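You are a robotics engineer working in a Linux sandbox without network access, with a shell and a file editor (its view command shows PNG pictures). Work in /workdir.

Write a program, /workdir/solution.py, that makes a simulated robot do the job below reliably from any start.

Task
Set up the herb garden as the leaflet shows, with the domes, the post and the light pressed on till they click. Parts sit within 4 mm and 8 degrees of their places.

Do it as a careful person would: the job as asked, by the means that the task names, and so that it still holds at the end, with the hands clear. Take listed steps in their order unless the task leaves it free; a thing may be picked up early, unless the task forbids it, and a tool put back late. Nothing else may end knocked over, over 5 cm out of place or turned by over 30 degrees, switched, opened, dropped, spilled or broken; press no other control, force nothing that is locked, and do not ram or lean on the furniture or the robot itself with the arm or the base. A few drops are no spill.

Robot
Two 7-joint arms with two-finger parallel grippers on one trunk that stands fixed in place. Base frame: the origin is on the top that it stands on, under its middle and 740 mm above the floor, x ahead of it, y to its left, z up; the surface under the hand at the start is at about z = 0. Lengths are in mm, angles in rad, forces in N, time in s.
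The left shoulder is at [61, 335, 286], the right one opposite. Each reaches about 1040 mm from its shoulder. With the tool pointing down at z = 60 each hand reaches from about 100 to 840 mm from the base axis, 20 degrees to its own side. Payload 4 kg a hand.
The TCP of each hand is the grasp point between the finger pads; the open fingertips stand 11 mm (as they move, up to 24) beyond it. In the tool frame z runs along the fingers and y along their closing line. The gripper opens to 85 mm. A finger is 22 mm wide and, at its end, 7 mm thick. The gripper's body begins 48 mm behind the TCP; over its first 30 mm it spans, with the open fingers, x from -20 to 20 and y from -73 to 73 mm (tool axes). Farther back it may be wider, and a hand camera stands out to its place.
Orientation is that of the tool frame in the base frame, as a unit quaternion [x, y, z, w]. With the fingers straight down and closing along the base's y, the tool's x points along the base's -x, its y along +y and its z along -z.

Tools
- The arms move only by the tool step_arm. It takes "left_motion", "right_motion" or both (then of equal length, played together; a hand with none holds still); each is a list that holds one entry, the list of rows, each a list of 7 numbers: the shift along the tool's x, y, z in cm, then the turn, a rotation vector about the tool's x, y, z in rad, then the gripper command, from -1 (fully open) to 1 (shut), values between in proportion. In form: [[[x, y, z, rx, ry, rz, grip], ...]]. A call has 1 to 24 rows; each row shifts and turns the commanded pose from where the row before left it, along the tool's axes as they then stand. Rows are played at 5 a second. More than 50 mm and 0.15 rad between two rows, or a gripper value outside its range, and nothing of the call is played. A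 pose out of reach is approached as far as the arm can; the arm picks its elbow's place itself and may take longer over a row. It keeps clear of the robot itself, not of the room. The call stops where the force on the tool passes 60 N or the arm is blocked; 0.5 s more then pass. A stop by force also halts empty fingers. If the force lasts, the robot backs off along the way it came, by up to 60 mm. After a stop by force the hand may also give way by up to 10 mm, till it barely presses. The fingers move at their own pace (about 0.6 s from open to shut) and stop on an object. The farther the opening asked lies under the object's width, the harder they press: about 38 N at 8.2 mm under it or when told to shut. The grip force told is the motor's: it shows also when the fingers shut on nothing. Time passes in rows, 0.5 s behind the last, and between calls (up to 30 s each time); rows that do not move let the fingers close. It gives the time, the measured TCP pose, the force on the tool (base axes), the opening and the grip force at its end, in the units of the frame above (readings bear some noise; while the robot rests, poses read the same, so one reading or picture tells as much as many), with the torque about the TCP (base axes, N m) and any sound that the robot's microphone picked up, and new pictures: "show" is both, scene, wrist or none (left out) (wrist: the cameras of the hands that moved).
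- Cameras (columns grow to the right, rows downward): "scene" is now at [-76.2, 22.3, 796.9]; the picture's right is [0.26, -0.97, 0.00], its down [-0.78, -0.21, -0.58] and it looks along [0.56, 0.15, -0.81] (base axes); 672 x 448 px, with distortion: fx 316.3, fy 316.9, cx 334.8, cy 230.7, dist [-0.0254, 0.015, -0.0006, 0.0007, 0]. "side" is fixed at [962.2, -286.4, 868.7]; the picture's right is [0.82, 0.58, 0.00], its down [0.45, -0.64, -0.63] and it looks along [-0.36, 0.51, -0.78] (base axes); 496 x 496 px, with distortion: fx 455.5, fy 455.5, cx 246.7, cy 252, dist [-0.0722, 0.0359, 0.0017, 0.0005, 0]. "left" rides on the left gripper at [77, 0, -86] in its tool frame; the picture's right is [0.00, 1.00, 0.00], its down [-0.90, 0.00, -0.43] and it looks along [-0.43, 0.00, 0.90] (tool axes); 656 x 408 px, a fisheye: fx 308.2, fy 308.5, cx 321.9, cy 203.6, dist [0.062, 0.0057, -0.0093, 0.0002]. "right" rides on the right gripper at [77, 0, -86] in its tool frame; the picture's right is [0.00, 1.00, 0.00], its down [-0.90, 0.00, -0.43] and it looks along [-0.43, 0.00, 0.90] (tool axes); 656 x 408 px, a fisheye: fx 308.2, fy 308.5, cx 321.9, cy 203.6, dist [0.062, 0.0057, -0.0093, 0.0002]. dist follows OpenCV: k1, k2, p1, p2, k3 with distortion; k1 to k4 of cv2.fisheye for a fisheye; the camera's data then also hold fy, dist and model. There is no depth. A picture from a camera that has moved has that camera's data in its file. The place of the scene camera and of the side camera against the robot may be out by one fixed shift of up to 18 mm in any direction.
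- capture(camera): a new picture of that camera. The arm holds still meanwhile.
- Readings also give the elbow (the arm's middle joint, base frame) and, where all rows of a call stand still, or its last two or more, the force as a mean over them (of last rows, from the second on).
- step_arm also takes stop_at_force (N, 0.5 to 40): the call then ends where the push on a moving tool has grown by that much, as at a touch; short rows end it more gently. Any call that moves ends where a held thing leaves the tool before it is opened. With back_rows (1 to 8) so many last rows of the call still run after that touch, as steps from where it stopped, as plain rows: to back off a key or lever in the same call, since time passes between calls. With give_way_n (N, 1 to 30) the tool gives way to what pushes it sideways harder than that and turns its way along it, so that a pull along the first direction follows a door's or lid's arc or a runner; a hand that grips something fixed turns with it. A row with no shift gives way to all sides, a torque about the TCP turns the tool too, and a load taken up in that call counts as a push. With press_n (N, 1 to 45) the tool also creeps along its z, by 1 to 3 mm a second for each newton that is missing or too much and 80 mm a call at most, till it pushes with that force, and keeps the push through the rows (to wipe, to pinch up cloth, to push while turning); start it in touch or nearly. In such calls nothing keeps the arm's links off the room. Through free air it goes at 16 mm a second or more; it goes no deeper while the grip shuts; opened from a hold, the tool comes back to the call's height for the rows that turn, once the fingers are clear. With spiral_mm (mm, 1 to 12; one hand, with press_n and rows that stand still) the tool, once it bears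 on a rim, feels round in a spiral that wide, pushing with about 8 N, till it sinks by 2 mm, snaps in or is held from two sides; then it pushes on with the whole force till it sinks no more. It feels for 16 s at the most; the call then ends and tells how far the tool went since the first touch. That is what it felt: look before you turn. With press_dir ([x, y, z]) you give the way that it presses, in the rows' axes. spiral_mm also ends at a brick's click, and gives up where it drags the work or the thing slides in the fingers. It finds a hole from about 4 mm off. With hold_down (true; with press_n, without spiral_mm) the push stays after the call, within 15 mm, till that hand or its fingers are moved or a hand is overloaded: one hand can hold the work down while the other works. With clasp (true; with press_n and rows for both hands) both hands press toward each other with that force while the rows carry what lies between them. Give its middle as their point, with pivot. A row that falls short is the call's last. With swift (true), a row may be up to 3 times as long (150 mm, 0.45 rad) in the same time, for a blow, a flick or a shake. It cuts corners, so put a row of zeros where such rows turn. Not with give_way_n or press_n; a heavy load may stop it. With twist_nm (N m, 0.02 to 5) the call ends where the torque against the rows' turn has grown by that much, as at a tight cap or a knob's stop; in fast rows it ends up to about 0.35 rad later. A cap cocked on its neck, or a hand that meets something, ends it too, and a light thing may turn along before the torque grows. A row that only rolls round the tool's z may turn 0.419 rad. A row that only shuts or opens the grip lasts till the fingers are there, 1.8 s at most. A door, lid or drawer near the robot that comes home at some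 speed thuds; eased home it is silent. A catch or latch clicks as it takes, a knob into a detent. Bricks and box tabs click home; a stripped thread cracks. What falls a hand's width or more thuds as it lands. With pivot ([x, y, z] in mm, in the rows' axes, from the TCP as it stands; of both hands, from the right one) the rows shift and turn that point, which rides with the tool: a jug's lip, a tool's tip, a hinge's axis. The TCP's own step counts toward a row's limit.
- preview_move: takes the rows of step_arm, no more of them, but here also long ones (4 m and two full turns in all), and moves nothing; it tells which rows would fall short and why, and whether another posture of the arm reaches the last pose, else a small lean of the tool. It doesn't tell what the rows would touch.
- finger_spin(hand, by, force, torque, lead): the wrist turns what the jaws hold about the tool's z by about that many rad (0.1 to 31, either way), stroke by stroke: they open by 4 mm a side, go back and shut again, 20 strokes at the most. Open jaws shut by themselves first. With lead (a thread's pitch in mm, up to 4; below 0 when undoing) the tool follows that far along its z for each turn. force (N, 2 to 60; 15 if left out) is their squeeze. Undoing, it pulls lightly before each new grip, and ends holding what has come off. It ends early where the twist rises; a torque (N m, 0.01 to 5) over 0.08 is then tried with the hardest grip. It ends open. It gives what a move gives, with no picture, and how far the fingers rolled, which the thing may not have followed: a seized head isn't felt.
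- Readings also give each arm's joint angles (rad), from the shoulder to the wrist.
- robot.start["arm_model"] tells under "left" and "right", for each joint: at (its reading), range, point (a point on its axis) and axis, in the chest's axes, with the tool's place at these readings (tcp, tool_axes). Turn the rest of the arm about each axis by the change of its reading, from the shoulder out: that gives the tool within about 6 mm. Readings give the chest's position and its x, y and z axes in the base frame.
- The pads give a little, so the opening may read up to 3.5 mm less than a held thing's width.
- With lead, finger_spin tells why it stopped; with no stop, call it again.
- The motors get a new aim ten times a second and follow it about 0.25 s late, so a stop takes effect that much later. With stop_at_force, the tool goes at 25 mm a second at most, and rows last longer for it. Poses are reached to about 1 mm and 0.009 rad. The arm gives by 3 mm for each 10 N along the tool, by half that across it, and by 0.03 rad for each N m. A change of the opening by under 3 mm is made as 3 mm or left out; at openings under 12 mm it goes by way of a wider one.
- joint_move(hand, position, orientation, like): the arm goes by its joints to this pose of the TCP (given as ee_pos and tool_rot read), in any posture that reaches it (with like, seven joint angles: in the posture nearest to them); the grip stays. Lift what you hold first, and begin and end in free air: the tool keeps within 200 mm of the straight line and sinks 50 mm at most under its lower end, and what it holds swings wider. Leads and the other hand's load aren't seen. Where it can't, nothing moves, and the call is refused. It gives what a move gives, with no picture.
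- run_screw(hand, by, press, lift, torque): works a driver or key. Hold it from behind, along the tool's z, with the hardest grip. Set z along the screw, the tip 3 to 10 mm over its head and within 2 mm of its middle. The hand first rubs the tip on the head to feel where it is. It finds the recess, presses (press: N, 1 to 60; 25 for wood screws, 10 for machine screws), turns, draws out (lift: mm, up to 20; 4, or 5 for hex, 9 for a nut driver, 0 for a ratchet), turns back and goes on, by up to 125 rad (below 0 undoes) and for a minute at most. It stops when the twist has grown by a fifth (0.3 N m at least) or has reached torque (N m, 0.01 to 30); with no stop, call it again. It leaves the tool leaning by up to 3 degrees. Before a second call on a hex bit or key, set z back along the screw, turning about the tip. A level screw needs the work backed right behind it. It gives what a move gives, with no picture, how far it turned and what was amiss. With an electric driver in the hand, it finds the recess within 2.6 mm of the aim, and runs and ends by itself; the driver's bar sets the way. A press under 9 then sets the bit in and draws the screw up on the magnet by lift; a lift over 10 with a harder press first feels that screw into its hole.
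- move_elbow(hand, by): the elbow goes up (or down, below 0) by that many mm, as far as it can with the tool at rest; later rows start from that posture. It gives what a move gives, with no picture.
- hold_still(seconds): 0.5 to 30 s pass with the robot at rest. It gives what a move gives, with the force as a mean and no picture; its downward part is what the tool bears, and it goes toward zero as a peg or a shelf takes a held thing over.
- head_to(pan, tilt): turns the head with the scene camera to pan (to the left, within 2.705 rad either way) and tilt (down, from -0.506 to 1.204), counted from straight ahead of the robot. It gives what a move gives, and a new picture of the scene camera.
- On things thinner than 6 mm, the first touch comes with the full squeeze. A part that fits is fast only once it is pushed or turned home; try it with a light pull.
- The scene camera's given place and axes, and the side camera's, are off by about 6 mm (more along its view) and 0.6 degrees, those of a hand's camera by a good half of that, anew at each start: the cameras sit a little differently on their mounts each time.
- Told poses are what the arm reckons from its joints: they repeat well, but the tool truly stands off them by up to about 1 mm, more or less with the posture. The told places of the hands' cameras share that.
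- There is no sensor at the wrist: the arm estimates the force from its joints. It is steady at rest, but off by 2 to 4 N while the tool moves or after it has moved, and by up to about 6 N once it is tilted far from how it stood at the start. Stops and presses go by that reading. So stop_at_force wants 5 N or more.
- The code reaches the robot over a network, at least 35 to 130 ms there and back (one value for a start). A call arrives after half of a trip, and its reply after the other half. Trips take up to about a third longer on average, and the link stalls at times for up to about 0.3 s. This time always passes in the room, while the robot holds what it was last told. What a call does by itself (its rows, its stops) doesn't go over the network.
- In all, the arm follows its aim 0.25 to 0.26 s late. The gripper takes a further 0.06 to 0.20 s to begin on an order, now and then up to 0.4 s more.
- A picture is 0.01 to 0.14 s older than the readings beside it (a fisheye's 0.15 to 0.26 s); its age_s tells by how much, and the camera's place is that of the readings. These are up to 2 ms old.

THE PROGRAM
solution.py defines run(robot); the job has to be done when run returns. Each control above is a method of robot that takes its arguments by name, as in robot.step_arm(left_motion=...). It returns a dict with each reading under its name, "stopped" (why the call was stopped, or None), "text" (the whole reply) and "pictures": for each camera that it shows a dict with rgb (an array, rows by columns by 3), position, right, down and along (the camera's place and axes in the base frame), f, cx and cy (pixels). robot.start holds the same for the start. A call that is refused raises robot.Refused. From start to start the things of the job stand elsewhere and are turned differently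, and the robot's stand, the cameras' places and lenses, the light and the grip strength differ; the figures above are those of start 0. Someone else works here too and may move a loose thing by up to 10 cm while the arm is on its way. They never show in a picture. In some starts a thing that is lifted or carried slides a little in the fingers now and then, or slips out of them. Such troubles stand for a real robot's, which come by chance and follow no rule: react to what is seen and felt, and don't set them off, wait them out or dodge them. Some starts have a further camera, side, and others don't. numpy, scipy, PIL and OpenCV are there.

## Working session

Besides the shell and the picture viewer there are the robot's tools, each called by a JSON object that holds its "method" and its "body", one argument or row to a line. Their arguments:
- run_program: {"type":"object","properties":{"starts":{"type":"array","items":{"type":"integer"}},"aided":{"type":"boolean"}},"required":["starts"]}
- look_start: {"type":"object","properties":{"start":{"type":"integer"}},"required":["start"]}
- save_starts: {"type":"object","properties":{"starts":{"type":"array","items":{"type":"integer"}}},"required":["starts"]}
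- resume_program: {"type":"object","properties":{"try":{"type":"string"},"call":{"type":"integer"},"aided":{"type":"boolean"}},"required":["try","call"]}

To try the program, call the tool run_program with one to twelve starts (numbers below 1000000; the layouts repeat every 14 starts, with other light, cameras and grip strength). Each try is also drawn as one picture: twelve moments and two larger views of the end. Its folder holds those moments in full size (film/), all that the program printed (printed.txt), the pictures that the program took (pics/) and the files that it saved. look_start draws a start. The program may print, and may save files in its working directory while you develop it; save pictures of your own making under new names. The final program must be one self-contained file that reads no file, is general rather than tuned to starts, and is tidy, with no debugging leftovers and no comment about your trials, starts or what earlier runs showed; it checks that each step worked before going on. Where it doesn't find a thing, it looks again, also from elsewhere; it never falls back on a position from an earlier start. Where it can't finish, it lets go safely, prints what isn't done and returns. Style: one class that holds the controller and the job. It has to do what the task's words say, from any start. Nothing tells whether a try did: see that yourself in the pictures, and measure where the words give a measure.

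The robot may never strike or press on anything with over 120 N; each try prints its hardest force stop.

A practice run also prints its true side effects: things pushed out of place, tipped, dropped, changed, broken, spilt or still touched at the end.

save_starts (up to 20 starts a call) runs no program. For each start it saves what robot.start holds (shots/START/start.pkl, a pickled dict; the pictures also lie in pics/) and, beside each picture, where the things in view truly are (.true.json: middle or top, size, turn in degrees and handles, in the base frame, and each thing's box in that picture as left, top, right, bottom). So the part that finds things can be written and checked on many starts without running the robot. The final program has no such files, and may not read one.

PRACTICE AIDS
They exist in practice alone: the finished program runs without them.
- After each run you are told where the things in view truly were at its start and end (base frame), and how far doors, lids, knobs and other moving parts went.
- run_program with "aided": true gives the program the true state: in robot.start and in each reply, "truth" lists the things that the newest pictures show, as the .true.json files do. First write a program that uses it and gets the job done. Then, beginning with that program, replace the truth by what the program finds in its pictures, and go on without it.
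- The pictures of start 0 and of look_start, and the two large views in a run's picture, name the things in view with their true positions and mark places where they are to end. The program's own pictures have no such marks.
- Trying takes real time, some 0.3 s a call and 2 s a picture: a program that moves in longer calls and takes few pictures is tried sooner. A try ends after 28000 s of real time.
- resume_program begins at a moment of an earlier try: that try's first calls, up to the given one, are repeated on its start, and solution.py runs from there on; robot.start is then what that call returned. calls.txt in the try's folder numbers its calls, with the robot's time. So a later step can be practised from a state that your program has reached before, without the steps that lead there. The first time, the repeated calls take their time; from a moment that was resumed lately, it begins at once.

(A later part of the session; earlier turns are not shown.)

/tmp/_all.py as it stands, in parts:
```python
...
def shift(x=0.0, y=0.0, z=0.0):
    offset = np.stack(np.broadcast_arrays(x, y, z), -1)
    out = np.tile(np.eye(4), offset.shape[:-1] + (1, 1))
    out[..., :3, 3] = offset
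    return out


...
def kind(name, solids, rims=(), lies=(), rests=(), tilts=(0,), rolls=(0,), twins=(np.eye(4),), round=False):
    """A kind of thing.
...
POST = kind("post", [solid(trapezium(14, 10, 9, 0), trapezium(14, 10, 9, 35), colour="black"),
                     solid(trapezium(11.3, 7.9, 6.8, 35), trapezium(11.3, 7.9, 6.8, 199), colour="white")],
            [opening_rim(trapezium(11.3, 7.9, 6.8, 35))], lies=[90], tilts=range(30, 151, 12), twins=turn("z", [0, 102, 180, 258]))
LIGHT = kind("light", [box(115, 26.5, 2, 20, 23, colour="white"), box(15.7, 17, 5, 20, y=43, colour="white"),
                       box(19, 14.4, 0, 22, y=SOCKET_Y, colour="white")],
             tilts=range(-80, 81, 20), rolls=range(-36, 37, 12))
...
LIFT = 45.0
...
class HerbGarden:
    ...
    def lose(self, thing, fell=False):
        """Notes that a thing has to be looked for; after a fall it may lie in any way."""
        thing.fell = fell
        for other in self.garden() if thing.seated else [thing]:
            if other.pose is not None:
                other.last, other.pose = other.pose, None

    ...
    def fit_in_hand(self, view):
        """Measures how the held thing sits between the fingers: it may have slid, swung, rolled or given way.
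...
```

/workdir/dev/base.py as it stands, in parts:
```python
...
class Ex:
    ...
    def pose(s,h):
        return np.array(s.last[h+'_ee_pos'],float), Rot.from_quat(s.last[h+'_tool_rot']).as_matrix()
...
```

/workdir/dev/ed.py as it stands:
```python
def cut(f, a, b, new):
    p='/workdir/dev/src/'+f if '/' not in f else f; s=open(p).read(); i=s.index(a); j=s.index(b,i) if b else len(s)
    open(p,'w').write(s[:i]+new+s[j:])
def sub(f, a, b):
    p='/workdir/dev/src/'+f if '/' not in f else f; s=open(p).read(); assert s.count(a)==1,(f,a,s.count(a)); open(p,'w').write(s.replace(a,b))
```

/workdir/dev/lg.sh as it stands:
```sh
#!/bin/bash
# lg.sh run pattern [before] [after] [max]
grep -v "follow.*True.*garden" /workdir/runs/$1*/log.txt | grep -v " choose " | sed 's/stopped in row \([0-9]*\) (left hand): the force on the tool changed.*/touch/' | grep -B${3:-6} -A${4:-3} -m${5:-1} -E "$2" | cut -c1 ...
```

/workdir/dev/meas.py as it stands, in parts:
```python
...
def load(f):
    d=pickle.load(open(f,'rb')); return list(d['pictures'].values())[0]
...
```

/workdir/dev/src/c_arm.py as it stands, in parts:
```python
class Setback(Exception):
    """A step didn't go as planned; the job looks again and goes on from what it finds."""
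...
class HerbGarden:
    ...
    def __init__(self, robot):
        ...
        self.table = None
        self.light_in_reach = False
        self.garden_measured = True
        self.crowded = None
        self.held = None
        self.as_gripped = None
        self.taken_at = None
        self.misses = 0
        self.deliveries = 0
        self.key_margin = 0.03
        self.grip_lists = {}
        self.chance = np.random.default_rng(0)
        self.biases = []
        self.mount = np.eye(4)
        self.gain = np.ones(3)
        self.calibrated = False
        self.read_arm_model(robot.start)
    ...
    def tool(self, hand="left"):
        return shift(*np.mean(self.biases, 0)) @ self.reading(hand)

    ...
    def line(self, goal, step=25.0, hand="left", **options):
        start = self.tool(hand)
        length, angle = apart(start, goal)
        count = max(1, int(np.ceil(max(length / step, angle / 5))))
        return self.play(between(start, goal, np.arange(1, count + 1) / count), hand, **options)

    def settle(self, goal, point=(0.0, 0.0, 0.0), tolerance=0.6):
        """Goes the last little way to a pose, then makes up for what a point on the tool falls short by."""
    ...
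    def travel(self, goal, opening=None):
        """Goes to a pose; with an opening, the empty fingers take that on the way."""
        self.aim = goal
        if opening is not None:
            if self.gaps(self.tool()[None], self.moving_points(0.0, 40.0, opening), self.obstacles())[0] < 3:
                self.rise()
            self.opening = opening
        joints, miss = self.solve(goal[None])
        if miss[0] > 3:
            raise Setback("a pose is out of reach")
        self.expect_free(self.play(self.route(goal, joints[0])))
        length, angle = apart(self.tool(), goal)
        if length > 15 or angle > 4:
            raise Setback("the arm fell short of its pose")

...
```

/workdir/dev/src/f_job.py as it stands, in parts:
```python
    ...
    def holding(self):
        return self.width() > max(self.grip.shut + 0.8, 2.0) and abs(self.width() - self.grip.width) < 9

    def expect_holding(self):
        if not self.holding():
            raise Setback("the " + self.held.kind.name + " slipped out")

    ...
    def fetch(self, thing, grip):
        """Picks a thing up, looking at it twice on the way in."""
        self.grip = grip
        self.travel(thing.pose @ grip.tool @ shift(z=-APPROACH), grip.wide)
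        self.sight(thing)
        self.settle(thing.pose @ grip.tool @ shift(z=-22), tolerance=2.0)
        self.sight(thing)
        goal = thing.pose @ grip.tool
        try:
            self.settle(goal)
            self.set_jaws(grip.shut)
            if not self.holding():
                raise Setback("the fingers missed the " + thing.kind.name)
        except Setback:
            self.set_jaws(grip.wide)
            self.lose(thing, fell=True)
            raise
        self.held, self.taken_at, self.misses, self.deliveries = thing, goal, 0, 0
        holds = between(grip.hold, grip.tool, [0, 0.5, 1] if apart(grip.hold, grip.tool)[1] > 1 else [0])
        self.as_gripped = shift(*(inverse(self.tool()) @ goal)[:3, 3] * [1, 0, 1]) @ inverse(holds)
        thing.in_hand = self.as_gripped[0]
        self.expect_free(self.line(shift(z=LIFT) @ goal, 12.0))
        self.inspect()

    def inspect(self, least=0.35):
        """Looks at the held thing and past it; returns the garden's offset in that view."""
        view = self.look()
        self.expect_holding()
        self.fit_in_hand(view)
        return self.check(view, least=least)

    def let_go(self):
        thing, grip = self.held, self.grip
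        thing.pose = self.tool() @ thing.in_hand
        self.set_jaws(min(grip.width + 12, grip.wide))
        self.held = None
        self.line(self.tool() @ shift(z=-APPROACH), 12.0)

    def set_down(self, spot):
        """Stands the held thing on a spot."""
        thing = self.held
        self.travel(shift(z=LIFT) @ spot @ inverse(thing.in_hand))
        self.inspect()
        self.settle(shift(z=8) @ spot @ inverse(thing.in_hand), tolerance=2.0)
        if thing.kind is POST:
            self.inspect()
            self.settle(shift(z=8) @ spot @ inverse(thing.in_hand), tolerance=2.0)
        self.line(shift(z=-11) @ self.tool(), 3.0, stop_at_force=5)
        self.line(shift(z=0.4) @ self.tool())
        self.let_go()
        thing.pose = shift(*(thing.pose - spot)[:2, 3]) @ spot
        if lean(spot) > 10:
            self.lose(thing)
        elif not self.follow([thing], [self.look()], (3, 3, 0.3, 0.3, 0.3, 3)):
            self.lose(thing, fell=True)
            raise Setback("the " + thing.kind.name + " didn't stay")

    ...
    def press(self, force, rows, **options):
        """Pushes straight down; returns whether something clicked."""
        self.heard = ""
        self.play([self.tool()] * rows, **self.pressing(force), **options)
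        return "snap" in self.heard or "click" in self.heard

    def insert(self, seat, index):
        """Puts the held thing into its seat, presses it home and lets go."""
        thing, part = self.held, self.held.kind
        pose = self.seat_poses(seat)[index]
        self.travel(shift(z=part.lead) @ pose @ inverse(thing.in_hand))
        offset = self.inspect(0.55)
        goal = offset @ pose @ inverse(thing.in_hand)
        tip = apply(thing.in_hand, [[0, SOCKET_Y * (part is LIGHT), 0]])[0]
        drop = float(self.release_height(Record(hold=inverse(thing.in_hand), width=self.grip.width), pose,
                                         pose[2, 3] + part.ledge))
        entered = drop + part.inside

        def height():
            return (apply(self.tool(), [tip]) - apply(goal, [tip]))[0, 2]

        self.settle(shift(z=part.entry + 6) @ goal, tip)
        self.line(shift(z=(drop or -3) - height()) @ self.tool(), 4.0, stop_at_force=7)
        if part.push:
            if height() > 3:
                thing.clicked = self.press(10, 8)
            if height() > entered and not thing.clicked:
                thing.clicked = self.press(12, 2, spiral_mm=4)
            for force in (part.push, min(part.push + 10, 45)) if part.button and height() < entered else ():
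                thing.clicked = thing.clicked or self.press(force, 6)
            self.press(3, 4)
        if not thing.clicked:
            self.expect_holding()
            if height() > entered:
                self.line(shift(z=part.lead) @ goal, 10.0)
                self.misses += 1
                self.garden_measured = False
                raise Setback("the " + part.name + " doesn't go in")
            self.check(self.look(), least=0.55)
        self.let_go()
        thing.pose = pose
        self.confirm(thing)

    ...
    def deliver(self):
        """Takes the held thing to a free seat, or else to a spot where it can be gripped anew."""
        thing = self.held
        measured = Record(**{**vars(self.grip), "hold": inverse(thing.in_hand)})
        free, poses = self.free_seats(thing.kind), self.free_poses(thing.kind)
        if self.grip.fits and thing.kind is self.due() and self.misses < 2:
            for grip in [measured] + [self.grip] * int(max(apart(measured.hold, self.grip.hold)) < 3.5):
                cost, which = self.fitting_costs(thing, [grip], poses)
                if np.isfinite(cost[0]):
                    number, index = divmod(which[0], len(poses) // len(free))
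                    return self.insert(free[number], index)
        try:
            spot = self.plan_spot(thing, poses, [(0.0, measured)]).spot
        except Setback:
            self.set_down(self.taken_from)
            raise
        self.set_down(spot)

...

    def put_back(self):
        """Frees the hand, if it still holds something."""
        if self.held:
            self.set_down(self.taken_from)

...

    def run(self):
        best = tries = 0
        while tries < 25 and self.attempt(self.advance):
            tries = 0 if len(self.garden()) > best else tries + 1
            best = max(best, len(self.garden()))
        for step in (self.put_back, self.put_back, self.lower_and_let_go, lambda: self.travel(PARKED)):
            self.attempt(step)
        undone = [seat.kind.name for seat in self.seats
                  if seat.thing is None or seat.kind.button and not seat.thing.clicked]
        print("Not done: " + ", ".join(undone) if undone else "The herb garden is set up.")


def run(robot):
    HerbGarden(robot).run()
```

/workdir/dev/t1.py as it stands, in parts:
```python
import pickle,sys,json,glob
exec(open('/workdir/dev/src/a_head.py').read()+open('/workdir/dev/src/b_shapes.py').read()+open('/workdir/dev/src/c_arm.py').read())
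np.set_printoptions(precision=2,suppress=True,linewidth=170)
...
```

```bash
cd /workdir && cat > /tmp/e.py <<'E'
exec(open('/workdir/dev/ed.py').read())
sub('c_arm.py','self.deliveries = 0','self.chances = 0')
sub('f_job.py','self.held, self.taken_at, self.misses, self.deliveries = thing, goal, 0, 0','self.held, self.taken_at, self.misses, self.tries_left = thing, goal, 0, 5')
sub('c_arm.py','self.chances = 0','self.tries_left = 0')
sub('f_job.py','''        self.fit_in_hand(view)
        return self.check''','''        if self.fit_in_hand(view) < 0.33:
            self.tries_left = 0
            raise Setback("the " + self.held.kind.name + " isn't held as it should be")
        return self.check''')
sub('f_job.py','''    def set_down(self, spot):''','''    def lower(self):
        """Lowers what the hand holds, if anything, till it rests on something, and lets go."""
        thing = self.held
        if thing:
            self.line(shift(z=-self.tool()[2, 3]) @ self.tool(), 5.0, stop_at_force=5)
            self.let_go()
            self.lose(thing, fell=True)

    def put_back(self):
        """Returns what the hand holds, if anything, to where it was taken."""
        if self.held:
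            self.travel(shift(z=LIFT) @ self.taken_at)
            self.lower()

    def set_down(self, spot):''')
cut('f_job.py','''    def put_back(self):
        """Frees''','    def run(self)','')
sub('f_job.py','self.lower_and_let_go,','self.lower,')
sub('f_job.py','''        thing = self.held
        measured =''','''        self.tries_left -= 1
        if self.tries_left < 0:
            return self.put_back() if self.tries_left > -4 else self.lower()
        thing = self.held
        measured =''')
sub('f_job.py','''            self.set_down(self.taken_from)
            raise
''','''            self.tries_left = 0
            raise
''')
cut('f_job.py','''        self.settle(shift(z=part.entry + 6) @ goal, tip)''','''            if height() > entered and not''','''        # The post's foot is too far from the hand to slide on the rim, so it is set down anew a little aside.
        for aside in (0, 2, -2, 4, -4) if part is POST else (0,):
            self.settle(shift(*aside * pose[:2, 0], part.entry + 6) @ goal, tip)
            self.line(shift(z=(drop or -3) - height()) @ self.tool(), 4.0, stop_at_force=7)
            if part.push and height() > 3:
                thing.clicked = self.press(10, 8)
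            if thing.clicked or height() < entered:
                break
        if part.push:
''')
sub('f_job.py','''            if height() > entered:
                self.line(shift(z=part.lead)''','''            if height() > entered or part in (POST, LIGHT):
                self.line(shift(z=part.lead)''')
E
python /tmp/e.py; grep -h -B14 -A6 "PRESS post" runs/02[5-9]*/log.txt runs/03*/log.txt | grep -v "follow.*garden" | cut -c1-170
```

```text
 590.9   follow v88 True agree 0.48->0.87/39 moved [-1.4 -1.8 -0. ] 0.7 post at [679.7 235.1  99.5] tilt 0.0 yaw -57.8 | err [-0.6 -0.5 -0.6] true tilt 0 yaw -57
 594.4   follow v89 True agree 0.84->0.84/47 moved [ 0.2 -0.3 -0. ] 0.2 post at [679.8 235.   99.4] tilt 0.1 yaw -57.7 | err [-0.5 -0.6 -0.6] true tilt 0 yaw -57
 601.1   in hand v90 agree 0.83/33 w 13.3 [-0.2 -0.   0.1] [ 0.  -0.3  0.1] post at [680.5 233.6 143.9] tilt 0.4 yaw -57.6 | err [ 0.3 -1.  -1.1] true tilt 0 yaw -57
 601.1 INSERT post 10 lean 0 head -77
 611.1   in hand v91 agree 0.64/35 w 12.7 [-0.2 -0.  -0. ] [0.2 0.6 0.1] post at [505.5 195.3 204.5] tilt 0.3 yaw 102.9 | err [ 0.3 -0.3  1.5] true tilt 0 yaw 103
 616.8      {'stop_at_force': 7} off [1.6 0.3 3.2] F [-1.7 -2.8  0.6] w 12.7  stopped in row 10 (left hand): the force on the tool changed by as much as was asked; the  
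 618.9      {'press_n': 10} off [2.  0.6 3. ] F [-3.  -1.5  8.5] w 12.7   
 620.7      {'press_n': 30} off [ 3.4 -0.5  2. ] F [-6.1  0.2 30.3] w 12.7 heard: snap  
 622.1      {'press_n': 3} off [ 2.1 -0.3  1.7] F [-2.1 -1.7  3.2] w 12.7   
 626.4   follow v92 False agree 0.58->0.58/36 moved [0. 0. 0.] 0.0 post at [506.6 195.8 149. ] tilt 0.0 yaw 103.4 | err [ 1.4  0.2 -1. ] true tilt 0 yaw 104
 659.6   follow v96 True agree 0.72->0.73/246 moved [-0.1 -0.8  0.1] 0.8 post at [505.3 195.  149.6] tilt 0.3 yaw 104.1 | err [ 0.1 -0.6 -0.5] true tilt 0 yaw 104
 659.6 find_missing 4 views up to v96 True ['post at [505.6 195.4 149.5] tilt 0.0 yaw 103.4 | err [ 0.4 -0.2 -0.5] true tilt 0 yaw 104']
 659.6 PRESS post at [505.6 195.4 149.5] tilt 0.0 yaw 103.4 | err [ 0.4 -0.2 -0.5] true tilt 0 yaw 104
Setback: moved: tank
 675.1      {} [606.6 234.3 234.1] F [-1.1 -0.9 -0.6] w 0.0 heard: thud stopped in row 5 (left hand): the held thing left the tool; the commanded pose is now the  
 694.1   follow v101 False agree 0.21->0.21/1167 moved [0. 0. 0.] 0.0 tank at [561.6 208.7  39. ] tilt 0.0 yaw 103.4 | err [-24.7 -15.9  -0. ] true tilt 0 yaw 124
 694.1 find_missing 4 views up to v101 False ['lost', 'lost', 'lost', 'lost', 'lost', 'lost', 'lost', 'lost', 'lost', 'lost', 'lost', 'lost']
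 769.2   follow v113 False agree 0.21->0.21/3460 moved [0. 0. 0.] 0.0 tank at [561.6 208.7  39. ] tilt 0.0 yaw 103.4 | err [-24.7 -15.9  -0. ] true tilt 0 yaw 124
```

```bash
cd /workdir && cat > /tmp/e.py <<'E'
exec(open('/workdir/dev/ed.py').read())
cut('f_job.py','''        # The post's foot is too far''','''        if not thing.clicked:
            self.expect_holding()''','''        # The post's foot is too far from the hand to slide on the rim, so it is set down anew a little aside.
        for aside in (0, 2, -2, 4, -4) if part is POST else (0,):
            self.settle(shift(*aside * pose[:2, 0], part.entry + 6) @ goal, tip)
            self.line(shift(z=(drop or -3) - height()) @ self.tool(), 4.0, stop_at_force=7)
            thing.clicked = part.push > 0 and self.push_home(part, height, entered)
            if thing.clicked or not self.holding():
                break
''')
sub('f_job.py','if height() > entered or part in (POST, LIGHT):','if height() > entered:')
sub('f_job.py','''    def insert(self, seat, index):''','''    def push_home(self, part, height, entered):
        """Presses the held part down, feeling for the way in till its height is `entered`; returns if it clicked."""
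        clicked = height() > 3 and self.press(10, 8)
        if entered < height() < (part.entry - 3 if part is POST else np.inf):
            clicked = clicked or self.press(12, 2, spiral_mm=4)
        for force in (part.push, min(part.push + 10, 45)) if part.button and height() < entered else ():
            clicked = clicked or self.press(force, 6)
        self.press(3, 4)
        return clicked

    def insert(self, seat, index):''')
E
python /tmp/e.py; sed -n '/def push_home/,/def confirm/p' dev/src/f_job.py; W=190 dev/lg.sh 030_start66 "no clear way" 3 1
```

```text
    def push_home(self, part, height, entered):
        """Presses the held part down, feeling for the way in till its height is `entered`; returns if it clicked."""
        clicked = height() > 3 and self.press(10, 8)
        if entered < height() < (part.entry - 3 if part is POST else np.inf):
            clicked = clicked or self.press(12, 2, spiral_mm=4)
        for force in (part.push, min(part.push + 10, 45)) if part.button and height() < entered else ():
            clicked = clicked or self.press(force, 6)
        self.press(3, 4)
        return clicked

    def insert(self, seat, index):
        """Puts the held thing into its seat, presses it home and lets go."""
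        thing, part = self.held, self.held.kind
        pose = self.seat_poses(seat)[index]
        self.travel(shift(z=part.lead) @ pose @ inverse(thing.in_hand))
        offset = self.inspect(0.55)
        goal = offset @ pose @ inverse(thing.in_hand)
        tip = apply(thing.in_hand, [[0, SOCKET_Y * (part is LIGHT), 0]])[0]
        drop = float(self.release_height(Record(hold=inverse(thing.in_hand), width=self.grip.width), pose,
                                         pose[2, 3] + part.ledge))
        entered = drop + part.inside

        def height():
            return (apply(self.tool(), [tip]) - apply(goal, [tip]))[0, 2]

        # The post's foot is too far from the hand to slide on the rim, so it is set down anew a little aside.
        for aside in (0, 2, -2, 4, -4) if part is POST else (0,):
            self.settle(shift(*aside * pose[:2, 0], part.entry + 6) @ goal, tip)
            self.line(shift(z=(drop or -3) - height()) @ self.tool(), 4.0, stop_at_force=7)
            thing.clicked = part.push > 0 and self.push_home(part, height, entered)
            if thing.clicked or not self.holding():
                break
        if not thing.clicked:
            self.expect_holding()
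            if height() > entered:
                self.line(shift(z=part.lead) @ goal, 10.0)
                self.misses += 1
                self.garden_measured = False
                raise Setback("the " + part.name + " doesn't go in")
            self.check(self.look(), least=0.55)
        self.let_go()
        thing.pose = pose
        self.confirm(thing)

    def confirm(self, thing):
 539.3      {'stop_at_force': 5} [426.7  63.2 123.2] F [-0.1  0.2  1.1] w 21.8  touch
 544.0   follow v84 True agree 0.68->0.70/94 moved [ 0.1  0.1 -0. ] 1.1 post at [436.6  74.7  99.5] tilt 0.1 yaw 146.2 | err [ 2.6 -0.1 -0.5] true tilt 0 yaw 145
 544.0 FETCH post at [436.6  74.7  99.5] tilt 0.1 yaw 146.2 | err [ 2.6 -0.1 -0.5] true tilt 0 yaw 145 grip at [ -0.   -0.  199.1] lean 0 head -34 w 14.0
Setback: no clear way for the arm
 548.9 FETCH post at [436.6  74.7  99.5] tilt 0.1 yaw 146.2 | err [ 2.6 -0.1 -0.5] true tilt 0 yaw 145 grip at [ -3.8  -0.  198.4] lean 20 head -34 w 14.0
```

```bash
cd /workdir && cat runs/02[5-9]*/log.txt runs/03*/log.txt | grep -E "INSERT|PRESS|press_n" | awk '/INSERT|PRESS/{k=$2" "$3;got=0;next} /heard: snap/&&!got{match($0,/\{[^}]*\}/); c[k" "substr($0,RSTART,RLENGTH)]++; got=1} END{for(i in c)print i,c[i]}' | sort; grep -ho "heard: [a-z ]*" runs/0[23]*/log.txt | sort | uniq -c | sort -rn | head; cat runs/030_start64/calls.txt | grep -c snap; grep snap runs/0[23]*/calls.txt | grep -v press_n | head -5 | cut -c1-250
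```

```text
INSERT dome {'press_n': 10} 1
INSERT dome {'press_n': 12, 'spiral_mm': 4} 5
INSERT dome {'press_n': 22} 83
INSERT dome {'press_n': 32} 1
INSERT light {'press_n': 34} 25
INSERT post {'press_n': 30} 26
PRESS dome {'press_n': 32} 6
    181 heard: snap  
      7 heard: snap stopped in row 
      5 heard: thud stopped in row 
      3 heard: thud  
      2 heard: pop  
0
```

```bash
cd /workdir && cat > /tmp/e.py <<'E'
exec(open('/workdir/dev/ed.py').read())
sub('f_job.py','''        """Pushes straight down; returns whether something clicked."""
        self.heard = ""
''','''        """Pushes straight down; returns whether something has clicked since the hand last went somewhere."""
''')
sub('c_arm.py','''        self.aim = goal
''','''        self.aim, self.heard = goal, ""
''')
E
python /tmp/e.py; grep -l "heard: pop" runs/0[23]*/log.txt; grep -h -B9 -A5 "heard: pop" runs/0[23]*/log.txt | grep -v "follow.*garden" | cut -c1-170 | head -24
```

```text
runs/025_start13/log.txt
 527.1   in hand v83 agree 0.59/35 w 45.1 [ 0.1  0.1 -0.4] [-0.1  0.  -0.1] dome at [192.1  34.1  67.9] tilt 22.2 yaw -0.1 | err [-0.6  1.7 -1.2] true tilt 24 yaw 13
 527.1 INSERT dome 7 lean 0 head 45
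 534.4   in hand v84 agree 0.78/36 w 45.1 [ 0.1 -0.  -1.4] [0. 0. 0.] dome at [623.1 247.1 141.8] tilt 0.4 yaw 134.7 | err [-1.6 -1.3 -1.3] true tilt 4 yaw 148
 538.6      {'stop_at_force': 7} off [-0.6 -0.2  5.4] F [-0.1 -0.5  0. ] w 48.0  stopped in row 4 (left hand): the force on the tool changed by as much as was asked; the 
 540.8      {'press_n': 10} off [-0.  -0.2  5.3] F [-1.5  0.2  8.8] w 48.0   
 544.9      {'press_n': 12, 'spiral_mm': 4} off [-1.1 -3.1  0.8] F [-0.4  0.6  0.3] w 48.0  stopped in row 2 (left hand): it sank and bears again, or is held from two sid
 546.6      {'press_n': 22} off [-0.6 -3.1 -0.4] F [-6.7  0.9 22.9] w 48.0   
 548.4      {'press_n': 32} off [-0.7 -2.9 -1.2] F [-10.9   1.7  31.3] w 48.0 heard: snap  
 549.7      {'press_n': 3} off [-0.3 -2.8  0.2] F [ 0.2 -0.4  4.4] w 47.5 heard: pop  
 554.0   follow v85 True agree 0.63->0.83/46 moved [ 0.8 -1.7  2.2] 0.7 dome at [623.1 245.6 101.9] tilt 0.7 yaw 135.0 | err [-0.6  0.3 -0.1] true tilt 0 yaw 149
 554.0 choose 0.4s cost 15.4 
 554.0 FETCH dome at [154.8 354.2  20.1] tilt 16.0 yaw -180.0 | err [-0.9 -0.2 -1. ] true tilt 16 yaw 160 grip at [-4.  -4.  26.4] lean 43 head 36 w 48.0
 559.7   follow v86 True agree 0.77->0.78/38 moved [-1.1 -1.  -0.1] 0.5 dome at [153.7 353.2  20. ] tilt 16.0 yaw -179.5 | err [-2.  -1.2 -1. ] true tilt 16 yaw 160
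 562.8   follow v87 True agree 0.78->0.78/41 moved [-0.4 -0.6 -0. ] 0.5 dome at [153.2 352.5  20. ] tilt 16.0 yaw -179.0 | err [-2.5 -1.8 -1.1] true tilt 16 yaw 160
 568.8   in hand v88 agree 0.81/30 w 46.1 [-0.2 -0.1 -0. ] [-0.2 -0.2  0.2] dome at [152.7 352.6  65.6] tilt 16.3 yaw -179.0 | err [-2.  -1.8 -0.4] true tilt 18 yaw 160
 568.8 INSERT dome 9 lean 30 head 90
 579.2   in hand v89 agree 0.85/31 w 46.1 [-0.  -0.   0.1] [ 0.1 -0.2  0. ] dome at [580.   81.4 140.7] tilt 0.7 yaw -135.1 | err [ 0.3 -2.  -1.3] true tilt 3 yaw -157
 584.4      {'stop_at_force': 7} off [ 0.5 -1.1  0.3] F [-0.2 -1.4  3.7] w 49.2 heard: pop  
 586.1      {'press_n': 22} off [ 0.9 -1.5 -3.9] F [-1.9  1.2 20.2] w 48.7 heard: snap  
 587.5      {'press_n': 3} off [ 0.  -0.6 -3.8] F [ 1.4 -1.2  3.7] w 48.7   
 591.4   follow v90 True agree 0.85->0.86/39 moved [ 0.3  0.5 -0. ] 0.2 dome at [578.8  82.5  99.9] tilt 0.2 yaw -134.9 | err [ 0.1 -0.8 -1.1] true tilt 0 yaw -158
 591.4 choose 0.6s cost 6.0 
```

```bash
cd /workdir && grep -h -B3 -A7 "PRESS dome" runs/02[7-9]*/log.txt runs/03*/log.txt | grep -v "follow.*garden" | cut -c1-150 | head -34; python - <<'E'
import pickle,glob
for n in (84,85,86,88,90,95,100):
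    try: r=pickle.load(open('runs/025_start13/v%03d.pkl'%n,'rb'))
    except: continue
    print(n,[(u['centre'],u['tilt'],u['foot_top_z']) for u in r['truth'] if 'dome' in u['name'] and u['centre'][2]>90])
E
grep -o "grow dome middle [^;]*" runs/025_start13/*.txt | tail -3
```

```text
 457.8   follow v73 True agree 0.77->0.85/48 moved [ 0.6 -0.8  2.4] 1.0 dome at [572.9 131.6 102.3] tilt 1.0 yaw 47.0 | err [ 0.4 -0.1  0.3] true tilt
 457.8 PRESS dome at [572.  131.8  99.9] tilt 0.0 yaw 47.0 | err [-0.5  0.1 -2.1] true tilt 0 yaw 169
 467.5      {'stop_at_force': 6} [571.7 132.4 139.7] F [-0.8 -0.8 -0.3] w 0.0  stopped in row 5 (left hand): the force on the tool changed by as much 
 469.2      {'press_n': 10} [572.4 132.3 139.5] F [-3.8  0.9 10. ] w 0.0   
 471.4      {'press_n': 32} [572.4 132.3 138. ] F [-10.4   5.5  31.7] w 0.0 heard: snap  
 472.7      {'press_n': 3} [572.5 132.3 138.5] F [-1.5  0.8  3. ] w 0.0   
 474.2    clicked True
 474.2 choose 0.5s cost 7.5 
 474.2 FETCH dome at [242.1 213.6  23.9] tilt 0.0 yaw 160.0 | err [-0.3 -0.1 -1.1] true tilt 0 yaw 33 grip at [-5.5  1.5 26.4] lean 30 head -35 w 48.0
--
 520.3   follow v67 True agree 0.77->0.84/48 moved [-0.3 -0.4  1.7] 0.9 dome at [572.  188.4 101.2] tilt 0.9 yaw 60.0 | err [-0.8  0.  -0.9] true tilt
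 520.3 PRESS dome at [572.5 188.3  99.9] tilt 0.0 yaw 60.0 | err [-0.3 -0.  -2.1] true tilt 0 yaw -82
 531.0      {'stop_at_force': 6} [572.6 188.4 140.4] F [-0.4  2.3  0.7] w 0.0  stopped in row 5 (left hand): the force on the tool changed by as much 
 533.0      {'press_n': 10} [573.  188.6 139.9] F [-1.5  3.2 10. ] w 0.0   
 535.5      {'press_n': 32} [574.3 188.5 138.3] F [-7.8  4.2 32. ] w 0.0 heard: snap  
 537.1      {'press_n': 3} [573.3 188.7 138.9] F [0.2 1.2 2.7] w 0.0   
 538.7    clicked True
 538.7 choose 0.8s cost 7.9 
 538.7 FETCH dome at [245.2 349.7  23.9] tilt 0.0 yaw 160.0 | err [-0.6 -0.6 -1.1] true tilt 0 yaw 89 grip at [-5.  -2.9 26.4] lean 30 head 10 w 48.0
--
 463.9   follow v67 True agree 0.82->0.84/47 moved [0.4 0.4 1.5] 1.2 dome at [651.7 312.7 101.3] tilt 1.2 yaw 165.7 | err [ 0.5 -0.9  0.2] true tilt 0
 463.9 PRESS dome at [651.6 312.9  99.9] tilt 0.0 yaw 165.8 | err [ 0.3 -0.7 -1.1] true tilt 0 yaw -17
 474.4      {'press_n': 10} [651.5 312.2 139.5] F [-2.9  0.7  9.5] w 0.0   
 476.8      {'press_n': 32} [651.9 312.1 138.9] F [-11.1   0.4  31.6] w 0.0   
 478.3      {'press_n': 3} [651.8 312.  139.4] F [-0.7 -0.3  3.9] w 0.0   
 479.9    clicked True
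 479.9 choose 1.9s cost 7.5 
 479.9 FETCH dome at [228.1 203.3  23.9] tilt 0.0 yaw 160.0 | err [-0.2 -0.3 -1.1] true tilt 0 yaw -180 grip at [-5.5  1.5 26.4] lean 30 head -35 w 48
 486.3   follow v69 True agree 0.86->0.86/39 moved [-0.3  0.3 -0. ] 0.0 dome at [227.8 203.6  23.9] tilt 0.0 yaw 160.0 | err [-0.5 -0.  -1.2] true til
--
 429.7   follow v72 True agree 0.76->0.83/45 moved [ 0.9 -0.2  2.3] 0.3 dome at [551.9  88.1 101.9] tilt 0.3 yaw 172.3 | err [ 0.2  0.2 -0.1] true til
 429.7 PRESS dome at [551.5  87.6  99.9] tilt 0.0 yaw 172.2 | err [-0.3 -0.3 -2.1] true tilt 0 yaw -167
 439.1      {'stop_at_force': 6} [551.1  87.8 140.3] F [-0.6 -0.4  0. ] w 0.0  stopped in row 5 (left hand): the force on the tool changed by as much 
 440.8      {'press_n': 10} [551.3  87.7 139.9] F [-3.   0.  10.1] w 0.0   
84 [([623.0, 249.0, 143.0], 4, [127.0, 160.0])]
85 [([622.0, 246.0, 102.0], 0, [87.0, 116.0])]
86 [([622.0, 246.0, 102.0], 0, [87.0, 116.0])]
88 [([622.0, 246.0, 102.0], 0, [87.0, 116.0])]
90 [([577.0, 84.0, 101.0], 0, [86.0, 115.0]), ([622.0, 247.0, 102.0], 0, [87.0, 116.0])]
95 [([600.0, 165.0, 101.0], 0, [86.0, 115.0]), ([577.0, 84.0, 101.0], 0, [86.0, 115.0]), ([622.0, 247.0, 102.0], 0, [87.0, 116.0])]
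100 [([600.0, 165.0, 101.0], 0, [86.0, 115.0]), ([577.0, 84.0, 101.0], 0, [86.0, 115.0]), ([622.0, 247.0, 102.0], 0, [87.0, 116.0])]
```

```bash
cd /workdir && python - <<'E'
import pickle,glob,re
for d in sorted(glob.glob('runs/02[5-9]_*')+glob.glob('runs/03*')):
    fs=sorted(glob.glob(d+'/v*.pkl'))
    if not fs: continue
    seen={}
    for f in fs[-3:]:
        r=pickle.load(open(f,'rb'))
        for u in r['truth']:
            if u['centre'][2]>90 and any(k in u['name'] for k in('dome','post','light')): seen[u['name'][5:],round(u['centre'][0]/30),round(u['centre'][1]/30)]=(u['centre'][2],u['foot_top_z'][0],u['tilt'])
    L=open(d+'/log.txt').read()
    print(d[5:],' '.join('%s %d/%d/%d'%(k[0],*v) for k,v in sorted(seen.items())),'pop' if 'pop' in L else '')
E
grep -l "PRESS dome at \[651.6" runs/*/log.txt;  grep -h -B9 "PRESS dome at \[651.6" runs/*/log.txt | cut -c1-150
```

```text
025_start10 dome 101/86/0 dome 101/86/0 dome 101/86/0 light 242/230/1 post 150/50/0 
025_start11 dome 101/86/0 dome 101/86/0 dome 101/86/0 light 242/229/2 post 150/50/0 
025_start12 dome 101/86/0 dome 101/86/0 dome 101/86/0 light 242/229/2 post 150/50/0 
025_start13 dome 101/86/0 dome 101/86/0 dome 102/87/0 light 242/229/2 post 150/50/0 pop
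025_start4 dome 101/86/0 dome 101/86/0 
025_start9 dome 101/86/0 dome 101/86/0 dome 101/86/0 light 242/230/1 post 150/50/0 
026_start4 dome 101/86/0 dome 101/86/0 dome 101/86/0 
026_start42 dome 101/86/0 dome 101/86/0 dome 101/86/0 post 100/0/0 
026_start43 dome 101/86/0 dome 101/86/0 post 150/50/0 
026_start45  
026_start46 dome 101/86/0 dome 101/86/0 dome 101/86/0 post 100/0/0 
026_start50 dome 101/86/0 dome 101/86/0 dome 101/86/0 post 100/0/0 
027_start42 dome 101/86/0 dome 101/86/0 dome 101/86/0 light 242/229/2 post 150/50/0 
027_start43 dome 101/86/0 dome 101/86/0 dome 101/86/0 light 242/229/2 post 150/50/0 
027_start46 dome 101/86/0 dome 101/86/0 dome 101/86/0 light 242/230/1 post 150/50/0 
027_start50 dome 101/86/0 dome 101/86/0 dome 101/86/0 light 242/229/2 post 150/50/0 
028_start51 dome 101/86/0 dome 101/86/0 dome 101/86/0 light 242/228/2 post 150/50/0 
028_start52  
028_start53 dome 101/86/0 dome 101/86/0 dome 101/86/0 light 242/230/1 post 150/50/0 
028_start54 dome 101/86/0 dome 101/86/0 dome 101/86/0 light 242/230/1 post 150/50/0 
028_start55  
028_start56 dome 101/86/0 dome 101/86/0 dome 101/86/0 light 242/230/1 post 150/50/0 
028_start57  
028_start58 dome 101/86/0 dome 101/86/0 dome 101/86/0 light 242/229/2 post 150/50/0 
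028_start59  
028_start60  
028_start61 dome 101/86/0 dome 101/86/0 dome 101/86/0 light 242/230/1 post 150/50/0 
028_start62 dome 101/86/0 dome 101/86/0 dome 101/86/0 light 242/228/2 post 150/50/0 
029_start52 dome 101/86/0 dome 101/86/0 dome 101/86/0 light 242/230/1 post 150/50/0 
029_start55 dome 101/86/0 dome 101/86/0 dome 101/86/0 light 242/228/2 post 150/50/0 
029_start57 dome 101/86/0 dome 101/86/0 dome 101/86/0 light 242/230/1 post 150/50/0 
029_start59 dome 101/86/0 dome 101/86/0 dome 101/86/0 light 242/230/1 post 150/50/0 
029_start60 dome 101/86/0 dome 101/86/0 dome 101/86/0 post 110/10/0 
029_start63 dome 101/86/0 dome 101/86/0 dome 101/86/0 
030_start60 dome 101/86/0 dome 101/86/0 dome 101/86/0 light 242/230/1 post 150/50/0 
030_start63  
030_start64 dome 101/86/0 dome 101/86/0 dome 101/86/0 light 241/228/3 post 150/50/0 
030_start65 dome 101/86/0 dome 101/86/0 dome 101/86/0 light 242/228/2 post 150/50/0 
030_start66 dome 101/86/0 dome 101/86/0 dome 101/86/0 light 242/229/2 post 150/50/0 
030_start67 dome 101/86/0 dome 101/86/0 dome 101/86/0 light 242/231/1 post 150/50/0 
runs/028_start58/log.txt
 444.4   in hand v65 agree 0.84/35 w 46.0 [ 0.   0.  -0.3] [0.1 0.2 0. ] dome at [650.9 313.7 140. ] tilt 0.5 yaw 165.9 | err [-0.3 -1.9 -1. ] true ti
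 444.4   follow v65 True agree 0.83->0.85/178 moved [ 0.1 -0.6 -0.2] 0.0 garden
 452.1      {'stop_at_force': 7} off [-0.  -1.  -0.9] F [-0.2  1.   6. ] w 48.8 heard: snap  
 454.1      {'press_n': 22} off [ 0.1 -1.  -1.2] F [-6.9  1.1 23. ] w 48.8   
 456.1      {'press_n': 32} off [ 0.9 -0.8 -5. ] F [-11.3   1.7  32.8] w 48.8   
 457.6      {'press_n': 3} off [ 0.  -0.4 -4.6] F [-0.6  2.   2.7] w 48.8   
 458.8   follow v66 True agree 0.82->0.85/138 moved [-0.2 -0.4  0. ] 0.1 garden
 463.9   follow v67 True agree 0.83->0.85/205 moved [-0.2 -0.4 -0.1] 0.0 garden
 463.9   follow v67 True agree 0.82->0.84/47 moved [0.4 0.4 1.5] 1.2 dome at [651.7 312.7 101.3] tilt 1.2 yaw 165.7 | err [ 0.5 -0.9  0.2] true tilt 0
 463.9 PRESS dome at [651.6 312.9  99.9] tilt 0.0 yaw 165.8 | err [ 0.3 -0.7 -1.1] true tilt 0 yaw -17
```

```bash
cd /workdir && python - <<'E'
import pickle,glob,re
for d in ['runs/030_start64','runs/030_start65','runs/030_start67','runs/028_start51','runs/028_start62','runs/029_start55','runs/028_start56']:
    fs=sorted(glob.glob(d+'/v*.pkl')); out=[]
    for f in fs[-5:]:
        r=pickle.load(open(f,'rb'))
        for u in r['truth']:
            if 'light' in u['name']: out.append('%s %s %d'%(u['centre'],u['foot_top_z'],u['tilt']))
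    print(d[5:],out[0],'|',out[1],'|',out[-1],u['size'] if 0 else '')
    L=open(d+'/log.txt').read().splitlines(); i=max(i for i,l in enumerate(L) if 'INSERT light' in l)
    for l in L[i:i+8]:
        if 'follow' not in l or 'light' in l: print('    ',re.sub(r'stopped in row.*','',l)[7:150])
E
python - <<'E'
import json,glob
for f in glob.glob('/workdir/start0/pics/*.json')[:1]: print(json.load(open(f)).keys())
E
ls runs/030_start64 | grep -v pkl
```

```text
030_start64 [572.0, 179.0, 283.0] [271.0, 295.0] 1 | [572.0, 179.0, 241.0] [228.0, 255.0] 3 | [572.0, 179.0, 241.0] [228.0, 255.0] 3 
     INSERT light 11 lean 29 head 6
       in hand v96 agree 0.74/29 w 38.0 [-0.2 -0.   0.1] [-0.1  0.3  0.3] light at [570.5 177.5 282.4] tilt 0.3 yaw -83.4 | err [ 0.8 -0.5 -0.6] tru
          {'stop_at_force': 7} off [ 0.5 -0.2 14.8] F [-0.4 -2.1 -4.8] w 38.0  
          {'press_n': 10} off [ 0.8 -0.4  4.7] F [-2.7 -1.6  8.1] w 38.0   
          {'press_n': 34} off [ 4.5 -1.6 -0.5] F [-6.8  0.6 30.3] w 38.0 heard: snap  
          {'press_n': 3} off [ 1.1 -0.4 -0.5] F [-2.1 -2.2  2.4] w 38.0   
030_start65 [583.0, 231.0, 283.0] [271.0, 295.0] 1 | [583.0, 232.0, 242.0] [228.0, 255.0] 2 | [583.0, 232.0, 242.0] [228.0, 255.0] 2 
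     INSERT light 11 lean 19 head 34
       in hand v94 agree 0.70/34 w 38.0 [-0.2 -0.   0.2] [-0.   0.1  0.2] light at [581.6 230.2 282.4] tilt 0.4 yaw -55.6 | err [-0.3 -0.3 -0.6] tru
          {'stop_at_force': 7} off [-0.3  0.5 10.4] F [-0.4 -4.3 -0.1] w 38.0  
          {'press_n': 10} off [-0.1  0.5  7.1] F [ 0.  -2.9  7.8] w 38.0   
          {'press_n': 34} off [1.2 0.6 0.5] F [-8.2 -2.3 31.1] w 38.0 heard: snap  
          {'press_n': 3} off [-0.1  0.3  0.7] F [-0.7 -4.5  0.6] w 38.0   
030_start67 [593.0, 169.0, 282.0] [271.0, 294.0] 0 | [592.0, 170.0, 242.0] [231.0, 254.0] 1 | [592.0, 170.0, 242.0] [231.0, 254.0] 1 
     INSERT light 11 lean 0 head -4
       in hand v102 agree 0.66/111 w 38.0 [0.1 0.1 0.2] [ 0.3 -0.7  0.1] light at [593.2 170.1 280.9] tilt 0.8 yaw 86.4 | err [-0.1  0.1 -1.1] true 
          {'stop_at_force': 7} off [-0.8 -0.1  6.1] F [ 0.4 -0.9 -0.8] w 38.0  
          {'press_n': 10} off [-0.4 -0.3  5.7] F [-2.  -0.3  8.1] w 38.0   
          {'press_n': 34} off [ 0.3 -0.5 -0.6] F [-8.8  0.3 30.8] w 38.0 heard: snap  
          {'press_n': 3} off [ 0.  -0.3 -0.5] F [-0.9 -1.1  2.5] w 38.0   
028_start51 [584.0, 230.0, 283.0] [271.0, 296.0] 1 | [583.0, 232.0, 242.0] [228.0, 255.0] 2 | [583.0, 232.0, 242.0] [228.0, 255.0] 2 
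     INSERT light 11 lean 20 head 35
       in hand v93 agree 0.69/33 w 38.0 [-0.1  0.   0.2] [ 0.   0.7 -0.1] light at [583.1 228.1 282.6] tilt 0.5 yaw -54.7 | err [-0.5 -0.  -0.4] tru
          {'stop_at_force': 7} off [-0.2  0.5 10.5] F [ 0.   1.6 -4. ] w 38.0  
          {'press_n': 10} off [0.3 0.4 5.9] F [-1.9  1.9  8. ] w 38.0   
          {'press_n': 34} off [3.1 0.7 0.3] F [-6.7  4.1 32.1] w 38.0 heard: snap  
          {'press_n': 3} off [0.3 0.6 0.5] F [-1.4  2.3  3. ] w 38.0   
028_start62 [599.0, 164.0, 283.0] [270.0, 296.0] 1 | [601.0, 166.0, 242.0] [228.0, 255.0] 2 | [601.0, 166.0, 242.0] [228.0, 255.0] 2 
     INSERT light 11 lean 30 head 10
       in hand v98 agree 0.79/27 w 38.0 [-0.1 -0.   0.2] [ 0.2 -0.  -0.2] light at [601.2 164.5 282.2] tilt 0.5 yaw -79.5 | err [ 0.2 -1.1 -0.9] tru
          {'stop_at_force': 7} off [ 0.8 -0.   5.4] F [ 2.   2.5 -0.9] w 38.0  
          {'press_n': 10} off [ 1.2 -0.1  5.3] F [0.3 2.9 8.5] w 38.0   
          {'press_n': 34} off [ 4.  -0.6 -1.2] F [-3.4  3.6 29.9] w 38.0 heard: snap  
          {'press_n': 3} off [ 1.1 -0.1 -1.2] F [3.  1.1 3.7] w 38.0   
029_start55 [570.0, 174.0, 283.0] [271.0, 295.0] 0 | [569.0, 173.0, 242.0] [228.0, 255.0] 2 | [569.0, 173.0, 242.0] [228.0, 255.0] 2 
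     INSERT light 11 lean 30 head -16
       in hand v113 agree 0.71/134 w 38.1 [-0.1 -0.   0.2] [ 0.2 -0.  -0. ] light at [569.9 171.1 281.5] tilt 0.4 yaw 74.6 | err [-0.1 -0.5 -1.5] tr
          {'stop_at_force': 7} off [ 0.2 -0.3 15.7] F [-1.6 -1.8 -0.7] w 38.1  
          {'press_n': 10} off [ 0.5 -0.4 15.5] F [-3.7 -1.2  8.2] w 38.1   
          {'press_n': 12, 'spiral_mm': 4} off [-0.2 -0.4  4.8] F [-0.1 -2.3  1.5] w 38.1  
          {'press_n': 34} off [ 1.8 -0.8 -2.4] F [-9.4 -0.3 29. ] w 38.1 heard: snap  
          {'press_n': 3} off [ 0.9 -0.7 -2.2] F [ 3.  -1.4  0.9] w 38.1   
028_start56 [565.0, 227.0, 281.0] [268.0, 294.0] 1 | [566.0, 226.0, 242.0] [230.0, 255.0] 1 | [566.0, 226.0, 242.0] [230.0, 255.0] 1 
     INSERT light 11 lean 11 head 4
       in hand v94 agree 0.75/33 w 38.1 [-0.4 -0.  -0.2] [ 0.1 -0.3  0.1] light at [565.4 227.4 281.6] tilt 0.5 yaw -86.9 | err [-0.1 -0.6  0.6] tru
          {'stop_at_force': 7} off [-0.1 -0.  10.8] F [-0.8 -0.4 -2.3] w 38.1  
          {'press_n': 10} off [ 0.2 -0.2  6.2] F [-1.4 -2.1  8.3] w 38.1   
          {'press_n': 34} off [1.8 0.1 0.7] F [-7.1 -0.7 30.7] w 38.1 heard: snap  
          {'press_n': 3} off [0.3 0.1 0.5] F [-2.  -1.7  3.9] w 38.1   
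dict_keys(['position', 'right', 'down', 'along', 'f', 'cx', 'cy', 'fy', 'dist', 'model', 'age_s'])
calls.txt
film
film.png
log.txt
pics
printed.txt
solution.py
```

```bash
cd /workdir && cat > dev/t29.py <<'E'
import pickle,glob,re,sys,numpy as np
np.set_printoptions(precision=1,suppress=True,linewidth=170)
R={}
for d in sorted(sum([glob.glob('runs/%s_*'%a) for a in sys.argv[1:]],[])):
    fs=sorted(glob.glob(d+'/v*.pkl'))
    if not fs or 'is set up' not in open(d+'/log.txt').read(): continue
    seen={}
    for f in fs[-40:]:
        T=pickle.load(open(f,'rb'))['truth']
        for u in T:
            n=u['name'].split()[-1]
            if n in('tank','deck','post','light'): seen[n,0,0]=u
    if not seen: continue
    t=seen['tank',0,0]; a=np.radians(t['yaw']); M=np.array([[np.cos(a),np.sin(a),0],[-np.sin(a),np.cos(a),0],[0,0,1]])
    loc=lambda u: M@(np.array(u['centre'])-t['centre'])+[0,16,39]
    for f in fs[-60:]:
        for u in pickle.load(open(f,'rb'))['truth']:
            n=u['name'].split()[-1]; p=loc(u)
            if n in('basket','plug','dome') and abs(p[1])<15 and 60<p[2]<104 and abs(p[0])<100: seen[n,round(p[0]/86),1]=u
    for (n,i,_),u in seen.items():
        if n!='tank': R.setdefault(n,[]).append(np.r_[loc(u)-[86*i,{'post':73.5,'light':30.7}.get(n,0),0],u['tilt'],u['foot_top_z'][0]])
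for n,v in R.items():
    v=np.array(v); r=np.hypot(v[:,0],v[:,1]); print(n,len(v),'mean',v.mean(0),'sd',v.std(0),'xy worst',np.sort(r)[-5:],'tilt max',v[:,3].max(),'z',v[:,2].min(),v[:,2].max())
E
python dev/t29.py 027 028 029 030
```

```text
deck 20 mean [ 0.2 -0.2 84.   0.  72. ] sd [0.6 0.6 0.  0.  0. ] xy worst [1.1 1.2 1.2 1.5 1.6] tilt max 0.0 z 84.0 84.0
post 20 mean [ -0.2  -0.6 150.    0.   50. ] sd [0.6 0.4 0.  0.  0. ] xy worst [1.1 1.4 1.5 1.7 1.7] tilt max 0.0 z 150.0 150.0
light 20 mean [ -0.2   0.  241.9   1.6 229.3] sd [0.5 0.4 0.2 0.6 0.9] xy worst [0.8 0.8 0.8 1.  1.4] tilt max 3.0 z 241.0 242.0
basket 60 mean [ 0.1 -0.2 69.   0.  43. ] sd [1.1 0.9 0.  0.  0. ] xy worst [2.2 2.3 2.4 2.7 2.7] tilt max 0.0 z 69.0 69.0
plug 60 mean [ 0.2  0.  74.   0.  46. ] sd [1.1 1.2 0.  0.  0. ] xy worst [2.7 2.9 3.  3.  3. ] tilt max 0.0 z 74.0 74.0
dome 60 mean [  0.1  -0.2 101.    0.   86. ] sd [1.1 0.9 0.  0.  0. ] xy worst [2.2 2.3 2.4 2.7 2.7] tilt max 0.0 z 101.0 101.0
```

```bash
cd /workdir && grep -n "self.reply = \|self.heard\|robot\.\(hold_still\|capture\)" dev/src/*.py dev/dbg.py | cut -c1-170; grep -h "heard" runs/025_start13/calls.txt | head -3 | cut -c1-300; python - <<'E'
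import pickle
r=pickle.load(open('/workdir/runs/030_start64/v096.pkl','rb')); print(r['state']['reply'].keys()); print(r['state']['reply']['text'])
E
```

```text
dev/src/c_arm.py:16:        self.reply = robot.start
dev/src/c_arm.py:18:        self.heard = ""
dev/src/c_arm.py:205:                self.reply = self.robot.step_arm(**{hand + "_motion": [rows[row:row + 24]]}, **options)
dev/src/c_arm.py:206:                self.heard += "".join(line for line in self.reply["text"].splitlines() if line.startswith("heard"))
dev/src/c_arm.py:294:        self.aim, self.heard = goal, ""
dev/src/d1_look.py:5:        self.reply = self.robot.hold_still(seconds=0.5)
dev/src/d1_look.py:8:        picture = self.robot.capture(camera="left")["pictures"]["left"]
dev/src/f_job.py:158:        return "snap" in self.heard or "click" in self.heard
dev/src/f_job.py:381:        self.reply = self.robot.hold_still(seconds=1.0)
dev/dbg.py:21:        self.reply = self.robot.hold_still(seconds=0.5)
dev/dbg.py:24:        r = self.robot.capture(camera='left')
dev/dbg.py:81:            self.say('    ', {k: v for k, v in o.items() if k != 'press_dir'}, e or self.tool()[:3, 3], 'F', self.force(), 'w', self.width(), self.heard, (r
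dict_keys(['stopped', 'text', 'time_s', 'left_ee_pos', 'left_tool_rot', 'left_contact_force', 'left_mean force', 'left_wrist_torque', 'left_gripper_width', 'left_finger_force', 'left_joint angles', 'left_elbow', 'right_ee_pos', 'right_tool_rot', 'right_contact_force', 'right_mean force', 'right_wrist_torque', 'right_gripper_width', 'right_finger_force', 'right_joint angles', 'right_elbow', 'chest position', 'chest axes', 'head pan, tilt', 'truth'])
time_s: 596.2
left_ee_pos: [602.9, 182.4, 301.0]
left_tool_rot: [0.965, 0.055, 0.255, -0.019]
left_contact_force: [-0.3, -1.3, -4.2]
left_mean force: [0.02, -1.31, -4.18]
left_wrist_torque: [0.31, -0.32, 0.22]
left_gripper_width: 38.0
left_finger_force: 36.0
left_joint angles: [0.63, 0.325, 0.311, 1.63, 0.202, 0.75, -0.59]
left_elbow: [172.9, 253.9, 684.1]
right_ee_pos: [451.6, -257.6, 429.8]
right_tool_rot: [0.0, 1.0, 0.0, 0.001]
right_contact_force: [-1.9, -0.2, -0.2]
right_mean force: [-1.9, -0.19, -0.19]
right_wrist_torque: [0.2, -0.31, 0.17]
right_gripper_width: 85.2
right_finger_force: 0.1
right_joint angles: [0.237, 0.204, 0.077, 1.234, -0.016, 1.702, 2.978]
right_elbow: [145.1, -315.0, 697.9]
chest position: [0.1, 0.1, 285.9]
chest axes: [[1.0, 0.0, 0.0], [0.0, 1.0, 0.0], [0.0, 0.0, 1.0]]
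head pan, tilt: [0.571, 0.913]
```

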